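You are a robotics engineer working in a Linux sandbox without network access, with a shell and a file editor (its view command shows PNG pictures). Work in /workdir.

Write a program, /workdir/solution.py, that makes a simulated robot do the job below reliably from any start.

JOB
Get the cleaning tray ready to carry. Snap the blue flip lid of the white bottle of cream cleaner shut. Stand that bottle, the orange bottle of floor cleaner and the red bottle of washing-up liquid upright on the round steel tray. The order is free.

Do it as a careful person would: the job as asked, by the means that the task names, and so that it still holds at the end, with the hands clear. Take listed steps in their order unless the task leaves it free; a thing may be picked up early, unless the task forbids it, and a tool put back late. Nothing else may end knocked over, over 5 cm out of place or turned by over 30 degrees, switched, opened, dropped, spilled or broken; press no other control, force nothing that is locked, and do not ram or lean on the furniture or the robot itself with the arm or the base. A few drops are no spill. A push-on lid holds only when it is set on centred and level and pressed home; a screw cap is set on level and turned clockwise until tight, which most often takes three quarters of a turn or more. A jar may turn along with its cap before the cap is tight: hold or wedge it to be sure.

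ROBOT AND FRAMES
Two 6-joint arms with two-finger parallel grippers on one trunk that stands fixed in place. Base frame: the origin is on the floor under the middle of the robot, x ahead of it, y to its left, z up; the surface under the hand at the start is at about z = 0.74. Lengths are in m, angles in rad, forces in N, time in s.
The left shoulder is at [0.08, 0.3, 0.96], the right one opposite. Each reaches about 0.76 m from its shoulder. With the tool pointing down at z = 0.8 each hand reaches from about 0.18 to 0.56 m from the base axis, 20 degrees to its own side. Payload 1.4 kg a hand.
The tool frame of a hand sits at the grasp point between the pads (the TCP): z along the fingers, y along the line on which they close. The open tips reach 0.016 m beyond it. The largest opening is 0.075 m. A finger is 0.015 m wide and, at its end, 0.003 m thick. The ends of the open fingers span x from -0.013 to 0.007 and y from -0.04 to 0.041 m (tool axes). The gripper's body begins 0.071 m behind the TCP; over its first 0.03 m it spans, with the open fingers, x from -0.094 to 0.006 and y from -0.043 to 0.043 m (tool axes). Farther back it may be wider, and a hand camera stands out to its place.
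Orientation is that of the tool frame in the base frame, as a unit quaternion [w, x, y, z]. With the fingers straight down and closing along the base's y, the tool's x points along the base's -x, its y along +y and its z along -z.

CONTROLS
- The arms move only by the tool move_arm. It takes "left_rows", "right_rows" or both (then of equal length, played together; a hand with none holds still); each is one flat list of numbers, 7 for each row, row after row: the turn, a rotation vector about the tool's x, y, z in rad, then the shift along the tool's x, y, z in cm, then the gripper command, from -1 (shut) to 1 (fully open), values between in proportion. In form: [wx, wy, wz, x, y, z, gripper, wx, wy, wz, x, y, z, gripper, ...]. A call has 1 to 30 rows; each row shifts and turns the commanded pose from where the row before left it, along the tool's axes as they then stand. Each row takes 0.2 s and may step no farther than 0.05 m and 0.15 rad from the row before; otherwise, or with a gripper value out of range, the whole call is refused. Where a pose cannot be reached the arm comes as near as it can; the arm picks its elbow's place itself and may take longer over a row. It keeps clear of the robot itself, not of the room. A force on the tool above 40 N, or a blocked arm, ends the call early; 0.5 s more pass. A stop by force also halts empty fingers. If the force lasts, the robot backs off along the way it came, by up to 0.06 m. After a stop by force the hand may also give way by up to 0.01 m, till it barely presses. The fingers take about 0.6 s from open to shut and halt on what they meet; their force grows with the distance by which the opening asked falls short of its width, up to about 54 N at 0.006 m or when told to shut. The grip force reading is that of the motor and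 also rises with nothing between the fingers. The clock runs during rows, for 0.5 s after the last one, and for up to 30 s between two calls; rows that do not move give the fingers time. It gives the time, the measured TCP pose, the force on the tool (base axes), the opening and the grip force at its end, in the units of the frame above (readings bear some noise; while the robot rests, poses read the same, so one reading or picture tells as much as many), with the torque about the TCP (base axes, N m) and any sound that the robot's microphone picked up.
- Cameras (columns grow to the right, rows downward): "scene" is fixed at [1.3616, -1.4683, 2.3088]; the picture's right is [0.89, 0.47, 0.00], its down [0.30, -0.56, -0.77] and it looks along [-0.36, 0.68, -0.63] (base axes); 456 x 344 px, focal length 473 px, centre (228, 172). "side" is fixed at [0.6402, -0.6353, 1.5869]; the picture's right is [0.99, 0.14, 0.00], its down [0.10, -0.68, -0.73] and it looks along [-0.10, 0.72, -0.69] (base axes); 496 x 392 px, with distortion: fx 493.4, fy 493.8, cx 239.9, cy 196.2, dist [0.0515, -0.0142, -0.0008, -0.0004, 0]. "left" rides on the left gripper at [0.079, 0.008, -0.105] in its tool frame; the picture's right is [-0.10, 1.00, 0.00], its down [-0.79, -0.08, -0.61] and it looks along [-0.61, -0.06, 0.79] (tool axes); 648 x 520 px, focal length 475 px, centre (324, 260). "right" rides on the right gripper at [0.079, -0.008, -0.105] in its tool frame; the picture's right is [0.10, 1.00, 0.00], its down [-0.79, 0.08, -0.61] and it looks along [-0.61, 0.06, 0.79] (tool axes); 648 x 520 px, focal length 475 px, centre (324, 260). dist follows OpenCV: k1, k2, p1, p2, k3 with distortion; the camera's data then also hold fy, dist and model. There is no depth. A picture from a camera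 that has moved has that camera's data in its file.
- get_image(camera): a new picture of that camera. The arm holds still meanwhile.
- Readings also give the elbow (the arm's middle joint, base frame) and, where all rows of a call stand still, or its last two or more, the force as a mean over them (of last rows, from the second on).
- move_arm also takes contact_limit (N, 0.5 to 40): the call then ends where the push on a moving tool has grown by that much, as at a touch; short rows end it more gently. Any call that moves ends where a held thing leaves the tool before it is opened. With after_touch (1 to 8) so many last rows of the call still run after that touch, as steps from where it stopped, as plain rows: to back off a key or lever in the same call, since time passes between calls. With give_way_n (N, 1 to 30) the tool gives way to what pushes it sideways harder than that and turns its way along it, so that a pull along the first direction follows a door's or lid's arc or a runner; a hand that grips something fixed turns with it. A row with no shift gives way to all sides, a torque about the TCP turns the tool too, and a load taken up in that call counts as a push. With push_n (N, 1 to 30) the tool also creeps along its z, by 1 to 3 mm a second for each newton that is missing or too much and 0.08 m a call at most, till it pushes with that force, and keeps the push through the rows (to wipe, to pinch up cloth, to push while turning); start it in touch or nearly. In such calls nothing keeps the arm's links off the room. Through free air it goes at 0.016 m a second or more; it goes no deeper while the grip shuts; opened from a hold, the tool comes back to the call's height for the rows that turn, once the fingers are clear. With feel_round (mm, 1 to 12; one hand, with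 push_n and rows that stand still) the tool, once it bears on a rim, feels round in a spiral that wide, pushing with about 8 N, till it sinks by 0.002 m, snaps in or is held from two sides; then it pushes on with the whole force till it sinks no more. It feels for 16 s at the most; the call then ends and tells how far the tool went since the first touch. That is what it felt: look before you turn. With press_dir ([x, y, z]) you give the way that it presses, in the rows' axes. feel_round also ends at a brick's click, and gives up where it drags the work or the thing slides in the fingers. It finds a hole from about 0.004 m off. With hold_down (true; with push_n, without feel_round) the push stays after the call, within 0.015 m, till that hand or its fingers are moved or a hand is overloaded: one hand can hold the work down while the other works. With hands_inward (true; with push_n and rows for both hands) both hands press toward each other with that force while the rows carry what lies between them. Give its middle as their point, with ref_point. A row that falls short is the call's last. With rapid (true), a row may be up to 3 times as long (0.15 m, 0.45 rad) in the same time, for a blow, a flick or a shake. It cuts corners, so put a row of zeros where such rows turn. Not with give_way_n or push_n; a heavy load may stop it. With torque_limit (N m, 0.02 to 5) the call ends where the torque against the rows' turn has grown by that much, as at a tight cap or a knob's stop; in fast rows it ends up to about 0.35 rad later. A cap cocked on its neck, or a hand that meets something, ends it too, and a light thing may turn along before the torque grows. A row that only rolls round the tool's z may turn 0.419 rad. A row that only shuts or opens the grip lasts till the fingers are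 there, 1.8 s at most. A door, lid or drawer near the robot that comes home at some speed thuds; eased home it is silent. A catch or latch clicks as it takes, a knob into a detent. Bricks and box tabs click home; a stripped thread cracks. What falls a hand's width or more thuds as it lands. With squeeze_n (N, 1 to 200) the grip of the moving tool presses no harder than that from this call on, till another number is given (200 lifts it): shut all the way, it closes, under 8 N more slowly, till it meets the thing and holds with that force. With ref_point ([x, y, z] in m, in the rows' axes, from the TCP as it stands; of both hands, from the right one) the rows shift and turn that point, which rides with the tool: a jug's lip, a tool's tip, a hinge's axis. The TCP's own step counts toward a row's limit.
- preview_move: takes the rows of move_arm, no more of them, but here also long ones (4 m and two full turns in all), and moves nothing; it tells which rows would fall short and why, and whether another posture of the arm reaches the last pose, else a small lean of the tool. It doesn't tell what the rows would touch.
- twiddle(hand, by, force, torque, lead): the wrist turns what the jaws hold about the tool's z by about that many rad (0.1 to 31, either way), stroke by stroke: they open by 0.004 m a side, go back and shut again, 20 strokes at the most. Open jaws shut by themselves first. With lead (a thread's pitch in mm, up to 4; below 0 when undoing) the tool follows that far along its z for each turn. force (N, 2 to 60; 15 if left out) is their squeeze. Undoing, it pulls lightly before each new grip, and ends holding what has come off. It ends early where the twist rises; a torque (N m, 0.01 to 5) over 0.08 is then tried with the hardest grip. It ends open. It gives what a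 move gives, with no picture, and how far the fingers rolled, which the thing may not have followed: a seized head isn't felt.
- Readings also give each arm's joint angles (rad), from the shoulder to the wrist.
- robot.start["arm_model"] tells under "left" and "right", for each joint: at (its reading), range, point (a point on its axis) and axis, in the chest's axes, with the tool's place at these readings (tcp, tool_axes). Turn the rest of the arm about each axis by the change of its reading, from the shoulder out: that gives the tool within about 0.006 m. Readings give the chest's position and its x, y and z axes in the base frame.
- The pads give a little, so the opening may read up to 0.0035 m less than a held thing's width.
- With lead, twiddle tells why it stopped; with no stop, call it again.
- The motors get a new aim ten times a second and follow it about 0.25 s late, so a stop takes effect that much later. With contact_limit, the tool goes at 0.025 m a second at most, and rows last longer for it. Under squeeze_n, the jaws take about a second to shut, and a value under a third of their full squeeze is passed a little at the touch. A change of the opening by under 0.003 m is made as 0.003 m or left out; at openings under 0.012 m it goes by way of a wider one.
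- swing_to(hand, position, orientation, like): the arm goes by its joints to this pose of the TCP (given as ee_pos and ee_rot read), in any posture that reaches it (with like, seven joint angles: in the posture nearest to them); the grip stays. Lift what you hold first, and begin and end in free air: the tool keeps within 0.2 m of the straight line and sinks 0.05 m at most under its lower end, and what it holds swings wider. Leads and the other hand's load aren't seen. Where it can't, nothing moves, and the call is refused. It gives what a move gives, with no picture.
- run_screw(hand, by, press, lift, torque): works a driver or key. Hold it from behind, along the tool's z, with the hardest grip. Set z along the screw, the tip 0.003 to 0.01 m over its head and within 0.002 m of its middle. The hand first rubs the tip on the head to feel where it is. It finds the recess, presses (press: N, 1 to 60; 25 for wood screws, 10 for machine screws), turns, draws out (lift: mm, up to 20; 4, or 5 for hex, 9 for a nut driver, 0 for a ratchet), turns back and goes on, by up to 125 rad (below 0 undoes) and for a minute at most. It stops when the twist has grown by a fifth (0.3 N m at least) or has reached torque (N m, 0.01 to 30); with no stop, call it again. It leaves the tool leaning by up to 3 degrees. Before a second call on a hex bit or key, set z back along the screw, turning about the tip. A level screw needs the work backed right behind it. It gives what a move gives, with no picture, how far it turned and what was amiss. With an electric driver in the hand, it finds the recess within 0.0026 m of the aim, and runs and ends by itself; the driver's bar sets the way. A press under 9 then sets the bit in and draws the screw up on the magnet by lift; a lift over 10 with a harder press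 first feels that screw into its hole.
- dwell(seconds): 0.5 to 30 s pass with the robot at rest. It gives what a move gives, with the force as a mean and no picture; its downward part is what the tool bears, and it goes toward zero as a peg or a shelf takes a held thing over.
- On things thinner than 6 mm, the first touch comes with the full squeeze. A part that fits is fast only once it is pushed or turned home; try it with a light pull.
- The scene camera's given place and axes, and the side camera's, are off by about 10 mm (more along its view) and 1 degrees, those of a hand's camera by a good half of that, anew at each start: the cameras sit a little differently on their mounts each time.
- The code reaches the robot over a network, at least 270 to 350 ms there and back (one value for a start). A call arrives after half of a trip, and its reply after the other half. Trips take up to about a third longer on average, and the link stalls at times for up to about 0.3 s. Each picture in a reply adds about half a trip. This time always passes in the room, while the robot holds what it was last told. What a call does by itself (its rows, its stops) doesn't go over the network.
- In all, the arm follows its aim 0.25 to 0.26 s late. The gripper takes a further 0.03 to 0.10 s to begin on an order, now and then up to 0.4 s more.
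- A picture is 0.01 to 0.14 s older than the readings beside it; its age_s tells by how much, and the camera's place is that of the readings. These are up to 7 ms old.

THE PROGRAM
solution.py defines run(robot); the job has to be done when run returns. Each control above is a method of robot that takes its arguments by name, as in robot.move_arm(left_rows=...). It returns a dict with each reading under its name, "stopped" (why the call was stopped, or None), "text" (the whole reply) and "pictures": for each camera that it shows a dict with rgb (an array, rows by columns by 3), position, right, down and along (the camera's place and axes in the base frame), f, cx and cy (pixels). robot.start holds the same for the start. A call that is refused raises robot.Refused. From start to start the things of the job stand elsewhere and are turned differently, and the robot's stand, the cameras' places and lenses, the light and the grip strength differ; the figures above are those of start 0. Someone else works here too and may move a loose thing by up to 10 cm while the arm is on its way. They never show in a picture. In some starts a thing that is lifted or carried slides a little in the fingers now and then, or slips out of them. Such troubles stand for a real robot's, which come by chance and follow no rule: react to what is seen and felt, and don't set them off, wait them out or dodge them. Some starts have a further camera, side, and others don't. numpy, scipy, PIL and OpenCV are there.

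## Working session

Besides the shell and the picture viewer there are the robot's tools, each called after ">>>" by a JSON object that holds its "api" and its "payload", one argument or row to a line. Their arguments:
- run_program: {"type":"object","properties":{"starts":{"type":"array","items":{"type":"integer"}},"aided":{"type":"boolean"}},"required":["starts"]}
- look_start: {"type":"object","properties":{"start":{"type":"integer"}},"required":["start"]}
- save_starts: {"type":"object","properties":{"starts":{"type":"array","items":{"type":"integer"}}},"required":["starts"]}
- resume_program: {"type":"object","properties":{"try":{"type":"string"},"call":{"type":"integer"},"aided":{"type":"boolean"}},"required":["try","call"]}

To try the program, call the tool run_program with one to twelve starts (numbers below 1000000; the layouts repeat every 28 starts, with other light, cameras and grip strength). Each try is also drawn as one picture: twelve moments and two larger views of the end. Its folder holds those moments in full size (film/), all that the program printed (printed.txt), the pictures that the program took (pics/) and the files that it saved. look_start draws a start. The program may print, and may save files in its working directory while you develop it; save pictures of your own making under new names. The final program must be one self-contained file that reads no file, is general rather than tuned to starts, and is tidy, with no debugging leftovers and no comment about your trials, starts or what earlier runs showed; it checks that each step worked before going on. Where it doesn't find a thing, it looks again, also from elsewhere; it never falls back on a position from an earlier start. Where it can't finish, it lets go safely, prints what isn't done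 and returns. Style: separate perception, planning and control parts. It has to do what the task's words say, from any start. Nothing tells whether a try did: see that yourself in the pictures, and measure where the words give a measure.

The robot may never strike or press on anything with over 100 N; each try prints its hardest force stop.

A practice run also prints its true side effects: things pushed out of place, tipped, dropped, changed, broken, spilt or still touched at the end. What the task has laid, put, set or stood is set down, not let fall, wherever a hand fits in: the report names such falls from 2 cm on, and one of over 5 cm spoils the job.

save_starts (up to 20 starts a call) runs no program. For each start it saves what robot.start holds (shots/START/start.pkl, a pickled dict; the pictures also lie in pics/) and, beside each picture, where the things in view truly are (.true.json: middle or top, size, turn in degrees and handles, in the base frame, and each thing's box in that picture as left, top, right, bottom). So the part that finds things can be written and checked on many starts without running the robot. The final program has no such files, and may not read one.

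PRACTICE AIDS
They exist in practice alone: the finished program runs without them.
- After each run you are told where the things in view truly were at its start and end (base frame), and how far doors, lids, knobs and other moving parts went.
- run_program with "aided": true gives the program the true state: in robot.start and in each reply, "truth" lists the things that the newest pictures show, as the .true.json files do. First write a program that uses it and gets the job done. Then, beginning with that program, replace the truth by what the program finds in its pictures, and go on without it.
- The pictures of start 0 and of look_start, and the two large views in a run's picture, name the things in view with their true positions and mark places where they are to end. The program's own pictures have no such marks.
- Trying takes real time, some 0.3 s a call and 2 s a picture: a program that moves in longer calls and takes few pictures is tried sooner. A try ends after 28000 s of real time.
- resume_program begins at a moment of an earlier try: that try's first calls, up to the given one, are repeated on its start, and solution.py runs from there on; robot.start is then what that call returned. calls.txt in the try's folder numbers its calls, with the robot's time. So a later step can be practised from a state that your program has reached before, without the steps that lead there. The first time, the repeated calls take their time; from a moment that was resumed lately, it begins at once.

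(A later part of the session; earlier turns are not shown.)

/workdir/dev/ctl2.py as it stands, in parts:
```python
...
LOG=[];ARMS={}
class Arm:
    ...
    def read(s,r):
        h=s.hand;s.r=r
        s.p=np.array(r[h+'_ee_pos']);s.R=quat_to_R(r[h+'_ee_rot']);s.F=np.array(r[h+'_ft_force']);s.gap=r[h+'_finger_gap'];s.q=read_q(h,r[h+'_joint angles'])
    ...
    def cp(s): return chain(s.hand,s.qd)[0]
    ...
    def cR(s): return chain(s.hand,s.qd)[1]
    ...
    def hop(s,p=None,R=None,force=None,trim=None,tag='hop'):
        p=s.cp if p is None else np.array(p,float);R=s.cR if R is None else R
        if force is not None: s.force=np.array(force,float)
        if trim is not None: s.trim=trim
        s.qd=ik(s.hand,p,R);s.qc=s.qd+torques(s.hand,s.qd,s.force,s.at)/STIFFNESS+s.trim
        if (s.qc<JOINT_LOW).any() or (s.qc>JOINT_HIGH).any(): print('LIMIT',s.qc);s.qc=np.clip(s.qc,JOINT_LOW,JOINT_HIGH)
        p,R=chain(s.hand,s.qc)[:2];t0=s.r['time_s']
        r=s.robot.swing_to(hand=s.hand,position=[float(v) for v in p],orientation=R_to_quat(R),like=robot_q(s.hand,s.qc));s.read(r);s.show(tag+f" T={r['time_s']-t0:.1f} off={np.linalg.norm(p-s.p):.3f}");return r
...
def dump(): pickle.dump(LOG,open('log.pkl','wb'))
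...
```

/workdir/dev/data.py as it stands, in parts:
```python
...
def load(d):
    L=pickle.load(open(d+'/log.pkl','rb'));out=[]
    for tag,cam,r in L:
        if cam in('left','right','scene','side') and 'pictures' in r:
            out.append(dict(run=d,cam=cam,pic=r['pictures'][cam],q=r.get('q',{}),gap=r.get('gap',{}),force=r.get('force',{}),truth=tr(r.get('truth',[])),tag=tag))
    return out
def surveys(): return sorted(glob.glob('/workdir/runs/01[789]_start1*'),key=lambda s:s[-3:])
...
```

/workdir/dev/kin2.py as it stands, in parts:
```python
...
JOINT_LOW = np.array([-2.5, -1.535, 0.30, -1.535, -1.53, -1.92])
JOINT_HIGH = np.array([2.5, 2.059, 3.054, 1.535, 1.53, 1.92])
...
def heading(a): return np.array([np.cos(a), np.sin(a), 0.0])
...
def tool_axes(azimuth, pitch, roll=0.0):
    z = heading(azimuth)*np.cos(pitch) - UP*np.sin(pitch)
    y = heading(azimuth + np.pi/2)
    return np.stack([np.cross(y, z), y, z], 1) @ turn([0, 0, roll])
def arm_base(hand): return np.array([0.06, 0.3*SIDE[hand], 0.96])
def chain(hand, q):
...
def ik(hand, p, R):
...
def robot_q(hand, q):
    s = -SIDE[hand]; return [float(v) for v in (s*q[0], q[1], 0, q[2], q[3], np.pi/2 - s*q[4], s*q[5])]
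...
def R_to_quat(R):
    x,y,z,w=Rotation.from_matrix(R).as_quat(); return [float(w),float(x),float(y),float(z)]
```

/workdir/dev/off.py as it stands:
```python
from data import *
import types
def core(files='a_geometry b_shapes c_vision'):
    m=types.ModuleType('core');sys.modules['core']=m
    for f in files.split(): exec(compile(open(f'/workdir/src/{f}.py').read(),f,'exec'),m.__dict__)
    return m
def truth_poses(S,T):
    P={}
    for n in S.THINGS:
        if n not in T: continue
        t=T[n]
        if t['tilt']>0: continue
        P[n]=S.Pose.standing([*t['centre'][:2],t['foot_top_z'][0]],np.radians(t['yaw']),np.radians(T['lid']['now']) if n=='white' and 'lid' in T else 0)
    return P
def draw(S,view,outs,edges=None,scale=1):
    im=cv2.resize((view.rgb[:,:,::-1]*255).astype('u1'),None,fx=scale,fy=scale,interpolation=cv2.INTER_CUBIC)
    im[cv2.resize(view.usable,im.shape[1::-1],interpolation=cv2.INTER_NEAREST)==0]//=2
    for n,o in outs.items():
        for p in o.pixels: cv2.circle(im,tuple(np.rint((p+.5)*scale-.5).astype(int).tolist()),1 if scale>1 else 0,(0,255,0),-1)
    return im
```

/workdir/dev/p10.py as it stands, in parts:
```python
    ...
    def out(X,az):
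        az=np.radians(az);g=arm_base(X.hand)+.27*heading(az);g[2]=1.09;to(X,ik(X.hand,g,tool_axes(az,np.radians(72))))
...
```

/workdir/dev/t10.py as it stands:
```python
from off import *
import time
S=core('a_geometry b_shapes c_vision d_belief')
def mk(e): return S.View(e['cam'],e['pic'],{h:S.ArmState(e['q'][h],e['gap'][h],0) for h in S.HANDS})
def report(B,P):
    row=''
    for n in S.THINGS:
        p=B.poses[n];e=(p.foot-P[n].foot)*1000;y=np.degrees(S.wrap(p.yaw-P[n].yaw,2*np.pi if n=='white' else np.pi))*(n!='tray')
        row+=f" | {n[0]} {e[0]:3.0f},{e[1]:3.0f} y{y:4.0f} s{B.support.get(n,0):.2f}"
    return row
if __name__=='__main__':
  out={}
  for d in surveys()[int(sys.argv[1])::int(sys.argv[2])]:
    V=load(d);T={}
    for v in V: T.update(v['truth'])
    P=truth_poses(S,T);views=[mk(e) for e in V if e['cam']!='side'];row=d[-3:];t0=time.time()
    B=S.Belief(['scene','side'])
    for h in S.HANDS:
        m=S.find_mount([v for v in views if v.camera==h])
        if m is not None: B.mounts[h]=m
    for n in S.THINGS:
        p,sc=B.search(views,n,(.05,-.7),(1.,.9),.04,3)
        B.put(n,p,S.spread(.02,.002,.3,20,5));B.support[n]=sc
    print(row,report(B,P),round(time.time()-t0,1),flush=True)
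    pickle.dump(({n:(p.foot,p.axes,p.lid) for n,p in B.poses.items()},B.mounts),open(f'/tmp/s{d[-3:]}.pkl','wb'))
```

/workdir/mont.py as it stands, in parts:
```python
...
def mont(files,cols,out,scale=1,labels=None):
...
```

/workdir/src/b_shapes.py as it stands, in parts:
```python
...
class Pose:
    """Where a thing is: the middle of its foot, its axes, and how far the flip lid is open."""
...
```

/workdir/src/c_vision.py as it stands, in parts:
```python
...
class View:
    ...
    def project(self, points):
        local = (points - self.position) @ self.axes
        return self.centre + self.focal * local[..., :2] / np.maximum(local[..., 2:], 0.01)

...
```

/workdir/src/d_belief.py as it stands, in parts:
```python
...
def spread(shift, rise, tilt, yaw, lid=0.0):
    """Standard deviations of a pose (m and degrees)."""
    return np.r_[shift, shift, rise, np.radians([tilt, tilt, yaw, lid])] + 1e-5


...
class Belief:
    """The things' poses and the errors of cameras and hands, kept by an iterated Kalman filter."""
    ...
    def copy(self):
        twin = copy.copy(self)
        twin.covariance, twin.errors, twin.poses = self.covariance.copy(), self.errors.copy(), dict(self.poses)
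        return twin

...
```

```bash
cd /workdir && cat > dev/t11.py <<'EOF'
from t10 import *
side=int(sys.argv[3]);stages=eval(sys.argv[4])
def start(d,side):
    V=load(d);T={}
    for v in V: T.update(v['truth'])
    P=truth_poses(S,T);views=[mk(e) for e in V if e['cam']!='side' or side]
    B=S.Belief(['scene','side']);poses,B.mounts=pickle.load(open(f'/tmp/s{d[-3:]}.pkl','rb'))
    for n,p in poses.items(): B.put(n,S.Pose(*p),S.spread(.025,.002,.3,25,3))
    return B,P,views
if __name__=='__main__':
  for d in surveys()[int(sys.argv[1])::int(sys.argv[2])]:
    B,P,views=start(d,side);t0=time.time()
    B.fit(views,stages)
    print(d[-3:],report(B,P),round(time.time()-t0,1),flush=True)
EOF
cat > dev/par.sh <<'EOF'
#!/bin/bash
cd /workdir/dev; f=$1; shift
OMP_NUM_THREADS=1 python $f 0 2 "$@" > /tmp/a.txt 2>&1 & OMP_NUM_THREADS=1 python $f 1 2 "$@" > /tmp/b.txt 2>&1; wait; sort -s -k1,1 /tmp/a.txt /tmp/b.txt
EOF
chmod +x dev/par.sh; dev/par.sh t11.py 0 '("thing","thing","thing","thing",6,6,4,4,3,2.5)'
```

```text
112  | w   2,  3 y  34 s0.47 | o   2,  5 y   1 s0.67 | r   0,  5 y  -3 s0.57 | t   3,  5 y   0 s0.85 1.2
113  | w  -0, -1 y  -1 s0.82 | o   1, -1 y   1 s0.75 | r   1, -2 y  -2 s0.76 | t   1, -2 y   0 s0.84 1.3
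114  | w  -2,  1 y  -0 s0.79 | o  -3,  1 y  -0 s0.72 | r  -3,  1 y   1 s0.71 | t  -3,  3 y  -0 s0.67 1.2
115  | w   7,  1 y  -1 s0.65 | o   6,  0 y   1 s0.71 | r   6, -0 y   1 s0.66 | t   6, -1 y   0 s0.85 1.2
116  | w  -4,  4 y   1 s0.70 | o  -7,  5 y  -0 s0.70 | r  -7,  4 y   1 s0.72 | t  -7,  6 y  -0 s0.67 1.0
117  | w   0,  0 y   0 s0.51 | o  -4, -1 y  13 s0.43 | r  -4,  1 y   2 s0.60 | t  -3,  3 y  -0 s0.76 1.3
118  | w  -3,  3 y   0 s0.73 | o  -3,  2 y   1 s0.75 | r  -5,  1 y   1 s0.68 | t  -4,  3 y   0 s0.86 1.2
119  | w  -2,  0 y  -0 s0.64 | o  -1, -0 y   1 s0.64 | r   1,  0 y   1 s0.78 | t  -1, -1 y   0 s0.84 1.1
120  | w  -3,  3 y   1 s0.69 | o  -4,  4 y   1 s0.64 | r  -7,  7 y  75 s0.35 | t  -3,  6 y  -0 s0.80 1.1
121  | w   0, -1 y  -0 s0.73 | o  -0, -1 y  -1 s0.73 | r  -0,  0 y   0 s0.67 | t   1, -0 y   0 s0.88 1.2
122  | w   0,  1 y  -2 s0.67 | o   0,  2 y  -1 s0.82 | r   1,  1 y   2 s0.67 | t   0, -1 y   0 s0.80 1.1
123  | w   5,  3 y   0 s0.74 | o   4,  3 y   1 s0.69 | r   0,  5 y   1 s0.74 | t   5,  7 y  -0 s0.78 1.2
124  | w   1,  2 y   0 s0.74 | o   1,  2 y   1 s0.61 | r   1,  2 y   1 s0.61 | t   3,  2 y   0 s0.82 1.2
125  | w   0,  2 y   0 s0.69 | o   1,  2 y  -1 s0.57 | r   1,  5 y  -1 s0.70 | t   1,  3 y  -0 s0.74 1.1
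126  | w   2,  2 y   0 s0.63 | o   1,  2 y  -1 s0.67 | r  -0,  2 y  -2 s0.43 | t   1,  4 y  -0 s0.87 1.0
127  | w  -4,  1 y  -0 s0.71 | o  -3,  0 y   0 s0.69 | r  -3,  1 y  11 s0.68 | t  -4, -0 y   0 s0.85 1.2
128  | w  -1, -1 y  -0 s0.68 | o  -0,  1 y  -1 s0.70 | r   1,  0 y   0 s0.62 | t   0, -1 y  -0 s0.82 1.2
129  | w   2,  1 y-140 s0.33 | o   3,  4 y  -0 s0.63 | r   3,  3 y   2 s0.55 | t   4,  1 y   0 s0.75 1.0
130  | w  -0,  1 y   1 s0.73 | o  -9, -2 y  22 s0.47 | r  -2,  1 y   1 s0.53 | t  -1,  4 y   0 s0.81 1.3
131  | w  -0,  1 y  25 s0.34 | o   2,  3 y   3 s0.74 | r   3,  5 y  -1 s0.52 | t   3,  5 y   0 s0.80 1.2
132  | w  -2, -3 y  -2 s0.75 | o  -2, -2 y  -0 s0.68 | r  -1, -2 y   0 s0.63 | t   1, -2 y   0 s0.86 1.2
133  | w  -0,  5 y  -1 s0.66 | o   0,  5 y  -1 s0.64 | r   0,  5 y   1 s0.79 | t   1,  4 y  -0 s0.85 1.1
134  | w  -1, -4 y  -2 s0.69 | o  -0, -7 y  -1 s0.59 | r   1, -9 y  -1 s0.61 | t  -4, -8 y   0 s0.85 1.2
135  | w   2, -0 y  -1 s0.67 | o   2, -1 y  -2 s0.69 | r   3, -1 y  -1 s0.68 | t   2, -1 y   0 s0.83 1.2
136  | w  -1, -4 y   0 s0.80 | o   0, -2 y  -2 s0.73 | r   2,  0 y  -1 s0.76 | t   3, -4 y  -0 s0.84 1.1
137  | w   2,  1 y  -1 s0.73 | o   2, -1 y  -0 s0.62 | r   6, -1 y   3 s0.74 | t  -0,  1 y  -0 s0.54 1.1
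138  | w  -2, -1 y  -1 s0.78 | o  -2, -1 y   1 s0.62 | r   0, -3 y   2 s0.50 | t  -2, -3 y   0 s0.87 1.2
139  | w   9,  1 y  -1 s0.70 | o   7,  0 y   0 s0.74 | r   5,  3 y  -3 s0.59 | t   9,  4 y   0 s0.82 1.0
```

```bash
cd /workdir && cat > dev/p11.py <<'EOF'
def run(robot):
  try: run2(robot)
  finally: dump()
def okq(q): return q is not None and (q>JOINT_LOW+.03).all() and (q<JOINT_HIGH-.03).all()
def run2(robot):
    A=Arm(robot,'left');B=Arm(robot,'right');Arm.show=lambda s,t:None
    for X in (A,B):
        p=X.cp.copy();az=np.arctan2(X.cR[1,1],X.cR[0,1])-np.pi/2
        for z in np.linspace(p[2],1.07,6)[1:]:
            for pitch in np.radians(np.arange(90,30,-2)):
                g=np.array([p[0],p[1],z]);R=tool_axes(az,pitch)
                if okq(ik(X.hand,g,R)): break
            X.hop(g,R)
    rng=np.random.default_rng(0)
    def cmd(X,q):
        p,R=chain(X.hand,q)[:2];q0=X.q.copy()
        r=robot.swing_to(hand=X.hand,position=[float(v) for v in p],orientation=R_to_quat(R),like=robot_q(X.hand,q));X.read(r)
        LOG.append((X.hand,q0,q.copy(),X.q.copy(),r['time_s']))
    for X,rad in((A,.45),(A,.68),(B,.55)):
        g=arm_base(X.hand)+rad*heading(0);g[2]=1.17;q1=ik(X.hand,g,tool_axes(0,.25));q0=X.q.copy()
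        for a in (.33,.66,1): cmd(X,q0+a*(q1-q0))
        for k in range(30):
            q=X.q+rng.choice([-1,1],6)*rng.uniform(0,.06,6)
            q=np.where(np.abs(q-q1)>.07,2*X.q-q,q)
            cmd(X,q)
            if k%10==9:
                q0=X.q.copy();X.read(robot.dwell(seconds=3));print(np.degrees(X.q-q0))
EOF
cat dev/kin2.py dev/ctl2.py dev/p11.py > solution.py
```

```text
(no output)
```

>>> {"api": "run_program", "payload": {
  "starts": [0,1,2],
  "aided": true
}}

```text
start 0: the program crashed; ended at 61 s after 46 calls; force stops 0; side effects: none; picture: runs/021_start0/film.png
truly, at the start (base frame, m): cream cleaner flip lid middle [0.463, 0.045, 0.964], turned to 110.0 degrees (shut 0.0, open 150.0); cream cleaner middle [0.476, 0.018, 0.843], turned 25.0 degrees; round tray middle [0.67, -0.132, 0.763], turned -62.0 degrees; cleaner bottle middle [0.547, 0.12, 0.864], turned 38.0 degrees; washing-up liquid middle [0.784, 0.207, 0.852], turned 82.0 degrees; lid middle [0.547, 0.12, 0.979], turned 38.0 degrees
truly, at the end (base frame, m): cream cleaner flip lid middle [0.463, 0.045, 0.964], turned to 110.0 degrees (shut 0.0, open 150.0); cream cleaner middle [0.476, 0.018, 0.843], turned 25.0 degrees; round tray middle [0.67, -0.132, 0.763], turned -62.0 degrees; cleaner bottle middle [0.547, 0.12, 0.864], turned 38.0 degrees; washing-up liquid middle [0.784, 0.207, 0.852], turned 82.0 degrees; lid middle [0.547, 0.12, 0.979], turned 38.0 degrees
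truly, parts that move: cream cleaner flip lid turns from 0 (shut) to 150 (open) degrees: 110 at the start, 110 to 110 on the way, 110 at the end
[-0.0573  0.     -0.0573  0.     -0.1146  0.    ]
[0.     0.     0.1146 0.     0.     0.    ]
[0. 0. 0. 0. 0. 0.]
Traceback (most recent call last):
  File "solution.py", line 137, in run
    try: run2(robot)
         ~~~~^^^^^^^
  File "solution.py", line 156, in run2
    for a in (.33,.66,1): cmd(X,q0+a*(q1-q0))
                                      ~~^~~
TypeError: unsupported operand type(s) for -: 'NoneType' and 'float'

start 1: the program crashed; ended at 57 s after 46 calls; force stops 0; side effects: none; picture: runs/021_start1/film.png
truly, at the start (base frame, m): cream cleaner flip lid middle [0.501, -0.206, 0.964], turned to 110.0 degrees (shut 0.0, open 150.0); cream cleaner middle [0.489, -0.234, 0.843], turned -23.0 degrees; round tray middle [0.805, -0.112, 0.763], turned -56.0 degrees; cleaner bottle middle [0.543, 0.095, 0.864], turned 0.0 degrees; washing-up liquid middle [0.79, 0.233, 0.852], turned 69.0 degrees; lid middle [0.543, 0.095, 0.979], turned 0.0 degrees
truly, at the end (base frame, m): cream cleaner flip lid middle [0.501, -0.206, 0.964], turned to 110.0 degrees (shut 0.0, open 150.0); cream cleaner middle [0.489, -0.234, 0.843], turned -23.0 degrees; round tray middle [0.805, -0.112, 0.763], turned -56.0 degrees; cleaner bottle middle [0.543, 0.095, 0.864], turned 0.0 degrees; washing-up liquid middle [0.79, 0.233, 0.852], turned 69.0 degrees; lid middle [0.543, 0.095, 0.979], turned 0.0 degrees
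truly, parts that move: cream cleaner flip lid turns from 0 (shut) to 150 (open) degrees: 110 at the start, 110 to 110 on the way, 110 at the end
[-0.1146  0.      0.      0.      0.      0.1146]
[0.     0.1146 0.     0.1146 0.1146 0.    ]
[-0.1719  0.      0.      0.      0.1719  0.    ]
Traceback (most recent call last):
  File "solution.py", line 137, in run
    try: run2(robot)
         ~~~~^^^^^^^
  File "solution.py", line 156, in run2
    for a in (.33,.66,1): cmd(X,q0+a*(q1-q0))
                                      ~~^~~
TypeError: unsupported operand type(s) for -: 'NoneType' and 'float'

start 2: the program crashed; ended at 62 s after 46 calls; force stops 0; side effects: none; picture: runs/021_start2/film.png
truly, at the start (base frame, m): cream cleaner flip lid middle [0.484, -0.121, 0.964], turned to 110.0 degrees (shut 0.0, open 150.0); cream cleaner middle [0.457, -0.135, 0.843], turned -62.0 degrees; round tray middle [0.812, 0.139, 0.763], turned -149.0 degrees; cleaner bottle middle [0.52, 0.041, 0.864], turned -108.0 degrees; washing-up liquid middle [0.414, 0.237, 0.852], turned -136.0 degrees; lid middle [0.52, 0.041, 0.979], turned -108.0 degrees
truly, at the end (base frame, m): cream cleaner flip lid middle [0.484, -0.121, 0.964], turned to 110.0 degrees (shut 0.0, open 150.0); cream cleaner middle [0.457, -0.135, 0.843], turned -62.0 degrees; round tray middle [0.812, 0.139, 0.763], turned -149.0 degrees; cleaner bottle middle [0.52, 0.041, 0.864], turned -108.0 degrees; washing-up liquid middle [0.414, 0.237, 0.852], turned -136.0 degrees; lid middle [0.52, 0.041, 0.979], turned -108.0 degrees
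truly, parts that move: cream cleaner flip lid turns from 0 (shut) to 150 (open) degrees: 110 at the start, 110 to 110 on the way, 110 at the end
[ 0.      0.     -0.1146  0.      0.      0.    ]
[0. 0. 0. 0. 0. 0.]
[ 0.      0.      0.      0.     -0.2865  0.    ]
Traceback (most recent call last):
  File "solution.py", line 137, in run
    try: run2(robot)
         ~~~~^^^^^^^
  File "solution.py", line 156, in run2
    for a in (.33,.66,1): cmd(X,q0+a*(q1-q0))
                                      ~~^~~
TypeError: unsupported operand type(s) for -: 'NoneType' and 'float'
```

```bash
cd /workdir && cat > /tmp/f.py <<'EOF'
import pickle,numpy as np,matplotlib
EOF
python /tmp/f.py; cat > dev/fr.py <<'EOF'
import pickle,numpy as np,cv2,sys
np.set_printoptions(precision=2,suppress=True,linewidth=200)
rows=[]
for d in sys.argv[1:]:
    L=[x for x in pickle.load(open(d+'/log.pkl','rb')) if len(x)==5][3:]
    q0,qc,q1=(np.degrees([x[k] for x in L]) for k in (1,2,3));ims=[]
    for j in range(6):
        im=np.full((220,220,3),255,'u1');cv2.line(im,(0,110),(220,110),(200,200,200));cv2.line(im,(110,0),(110,220),(200,200,200));cv2.line(im,(0,220),(220,0),(200,200,200))
        for a,b in zip(qc[:,j]-q0[:,j],q1[:,j]-q0[:,j]): cv2.circle(im,(int(110+a*28),int(110-b*28)),2,(0,0,255),-1)
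        ims.append(im)
    rows.append(np.hstack(ims))
cv2.imwrite('v/a.png',np.vstack(rows))
EOF
python dev/fr.py runs/021_start*
```

```text
Traceback (most recent call last):
  File "/tmp/f.py", line 1, in <module>
    import pickle,numpy as np,matplotlib
ModuleNotFoundError: No module named 'matplotlib'
```

View /workdir/v/a.png

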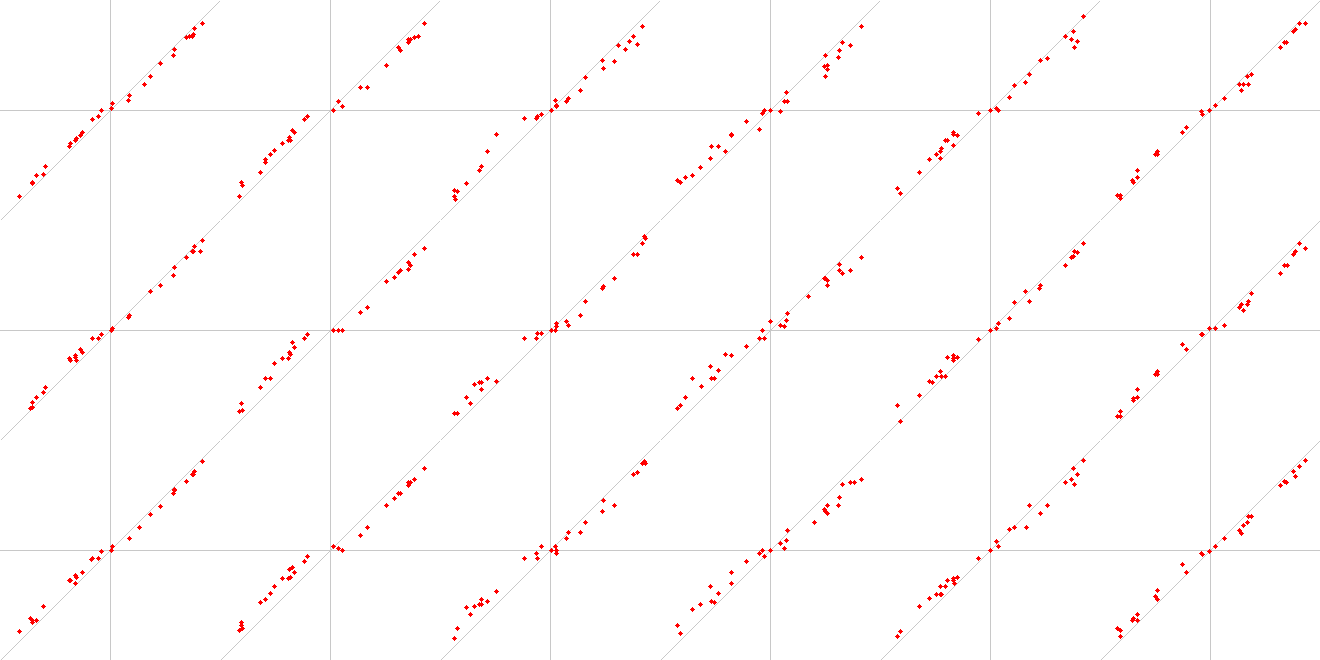

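```bash
cd /workdir && cat > dev/fr.py <<'EOF'
import pickle,numpy as np,cv2,sys
np.set_printoptions(precision=2,suppress=True,linewidth=200)
for d in sys.argv[1:]:
    L=[x for x in pickle.load(open(d+'/log.pkl','rb')) if len(x)==5][3:]
    q0,qc,q1=(np.degrees([x[k] for x in L]) for k in (1,2,3));out=[]
    for j in range(6):
        D=qc[:,j]-q0[:,j];A=np.c_[np.tanh(D/.5),np.ones(len(D))];y=(qc-q1)[:,j];c=np.linalg.lstsq(A,y,rcond=None)[0];out.append([*c,np.std(y-A@c)])
    print(d);print(np.array(out).T)
EOF
python dev/fr.py runs/021_start*; head -20 runs/021_start0/calls.txt | cut -c1-200; python - <<'EOF'
import pickle
L=pickle.load(open('/workdir/runs/016_start48/log.pkl','rb'))
for t,k,r in L[40:42]:
    if k=='move': print(r['text'],r.keys())
EOF
```

```text
runs/021_start0
[[ 0.21  0.42  0.41  0.44  0.3   0.24]
 [ 0.   -0.05 -0.05 -0.03 -0.03  0.  ]
 [ 0.08  0.12  0.2   0.22  0.18  0.1 ]]
runs/021_start1
[[ 0.2   0.51  0.39  0.43  0.24  0.31]
 [-0.02 -0.05 -0.05 -0.07  0.    0.03]
 [ 0.11  0.13  0.16  0.22  0.17  0.11]]
runs/021_start2
[[ 0.25  0.52  0.44  0.47  0.28  0.27]
 [-0.02 -0.03 -0.09  0.04 -0.    0.01]
 [ 0.08  0.09  0.16  0.2   0.18  0.12]]
1 1.0 s swing_to
2 2.1 s swing_to
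3 3.3 s swing_to
4 4.5 s swing_to
5 5.7 s swing_to
6 6.8 s swing_to
7 8.0 s swing_to
8 9.2 s swing_to
9 10.4 s swing_to
10 11.5 s swing_to
11 12.8 s swing_to
12 14.0 s swing_to
13 15.2 s swing_to
14 16.4 s swing_to
15 17.5 s swing_to
16 18.6 s swing_to
17 19.7 s swing_to
18 20.8 s swing_to
19 21.9 s swing_to
20 23.0 s swing_to
```

```bash
cd /workdir && cat > dev/t12.py <<'EOF'
from t11 import *
ims=[]
for d in (surveys()[14],surveys()[4]):
    B,P,views=start(d,1)
    for n in P: B.put(n,P[n],S.spread(.0005,.0005,.1,1,1))
    B.fit(views,("camera","thing","thing",6,4,3))
    for v in views:
        if v.camera in('scene','side'):
            k=3 if v.camera=='scene' else 2
            im=cv2.resize((v.rgb[:,:,::-1]**.6*255).astype('u1'),None,fx=k,fy=k,interpolation=cv2.INTER_CUBIC)
            c=S.box((-.1,.12),(-.38,.38),(.84,.893))
            px=np.rint((v.project(c)+.5)*k).astype(int)
            for i in range(8):
                for b in(1,2,4):
                    if i&b==0: cv2.line(im,tuple(px[i].tolist()),tuple(px[i|b].tolist()),(0,255,0))
            ims.append(im[100:800,200:900] if k==3 else im[:700,:700])
mont(ims,2,'/workdir/v/a.png',1,['']*9)
EOF
cd dev; python t12.py 0 1 1 0
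```

```text
(no output)
```

View /workdir/v/a.png

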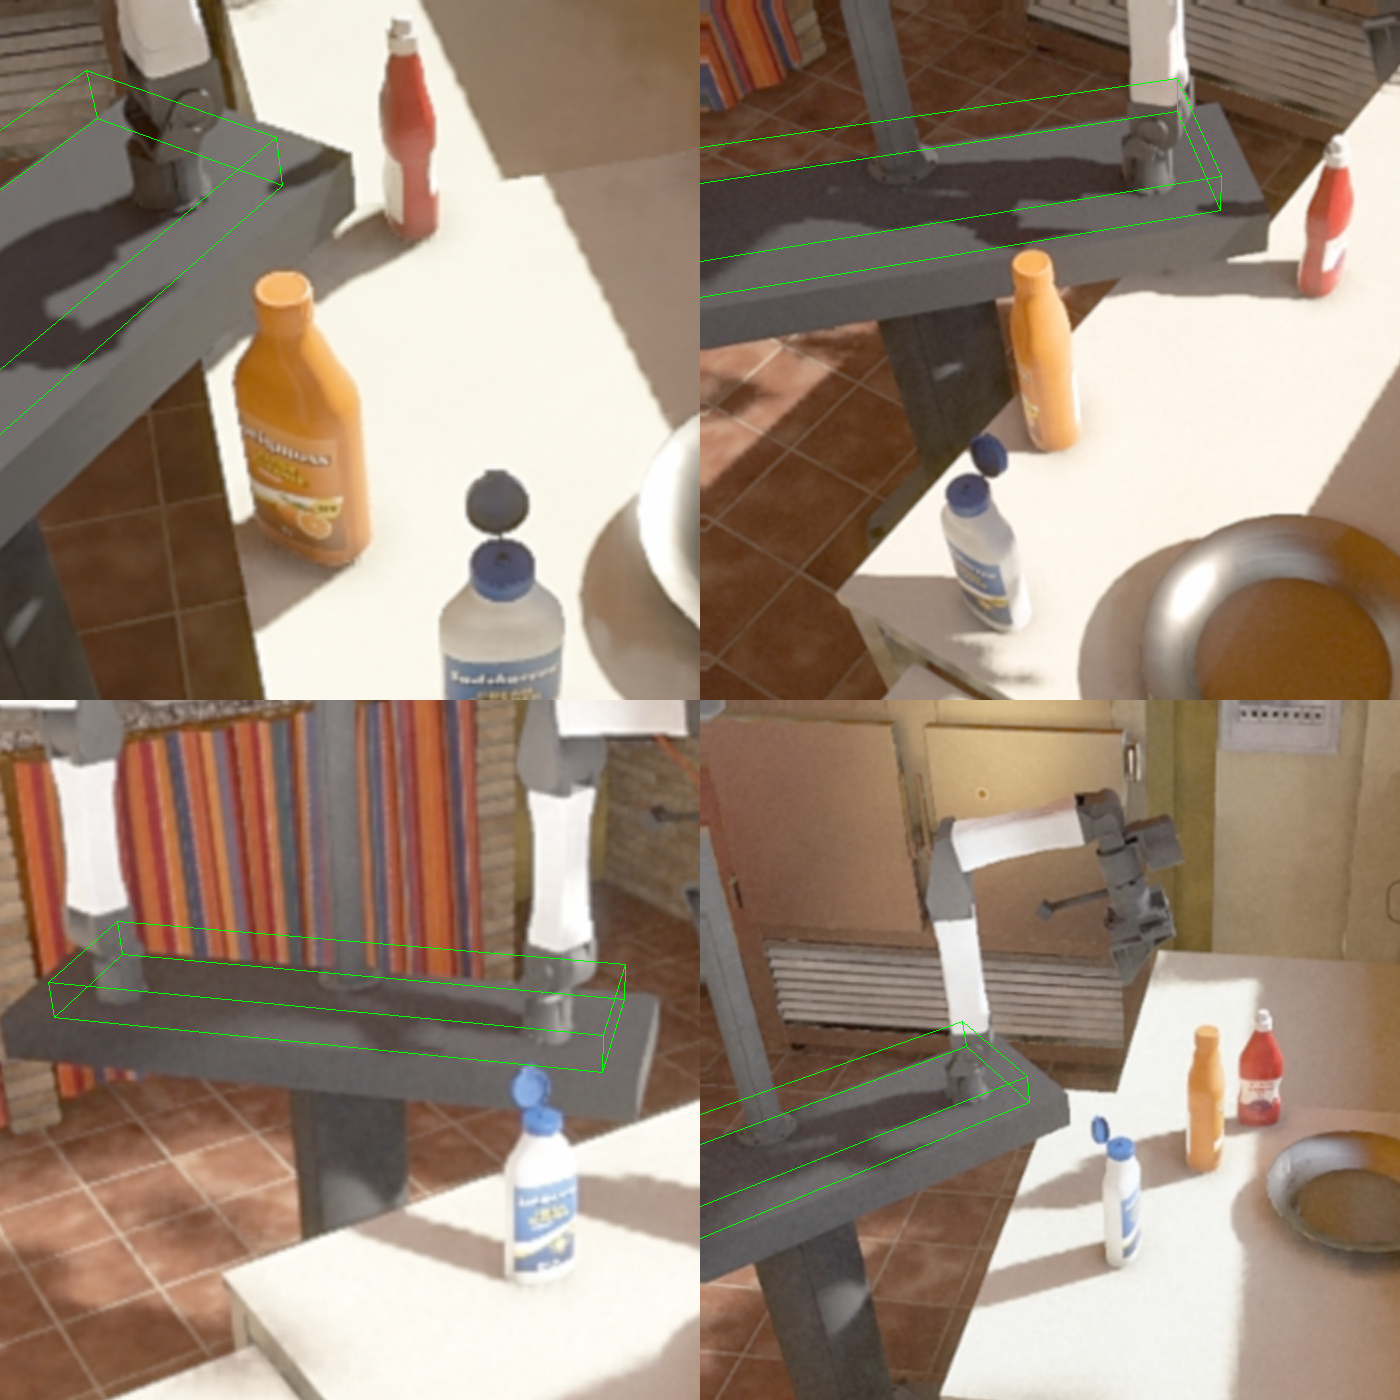

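```bash
cd /workdir && cat >> dev/t12.py <<'EOF'
    
for d,pts in((surveys()[14],[((352,153),(570,213)),((355,207),(568,250))]),(surveys()[4],[((640,1080-700),(1068-700,1097-700)),((636,1117-700),(1068-700,1122-700))])):
    B,P,views=start(d,1)
    for n in P: B.put(n,P[n],S.spread(.0005,.0005,.1,1,1))
    B.fit(views,("camera","thing","thing",6,4,3));a,b=[[v for v in views if v.camera==c][0] for c in('scene','side')]
    for p,q in pts:
        r=S.least_squares(lambda x:np.r_[a.project(x)-((np.array(p)+[200,100])/3-.5),b.project(x)-(np.array(q)/2-.5)],[.15,.4,.9]);print(r.x,r.fun)
EOF
cd dev; python t12.py 0 1 1 0
```

```text
[0.164  0.4317 0.8597] [-0.0324 -0.0678 -0.0037  0.0681]
[0.1601 0.4348 0.7948] [ 0.0038  0.0079  0.0005 -0.0079]
[0.1607 0.4321 0.8529] [-0.301   0.6888 -0.0342 -0.6747]
[0.1583 0.4301 0.7992] [-0.1699  0.3798 -0.0223 -0.373 ]
```

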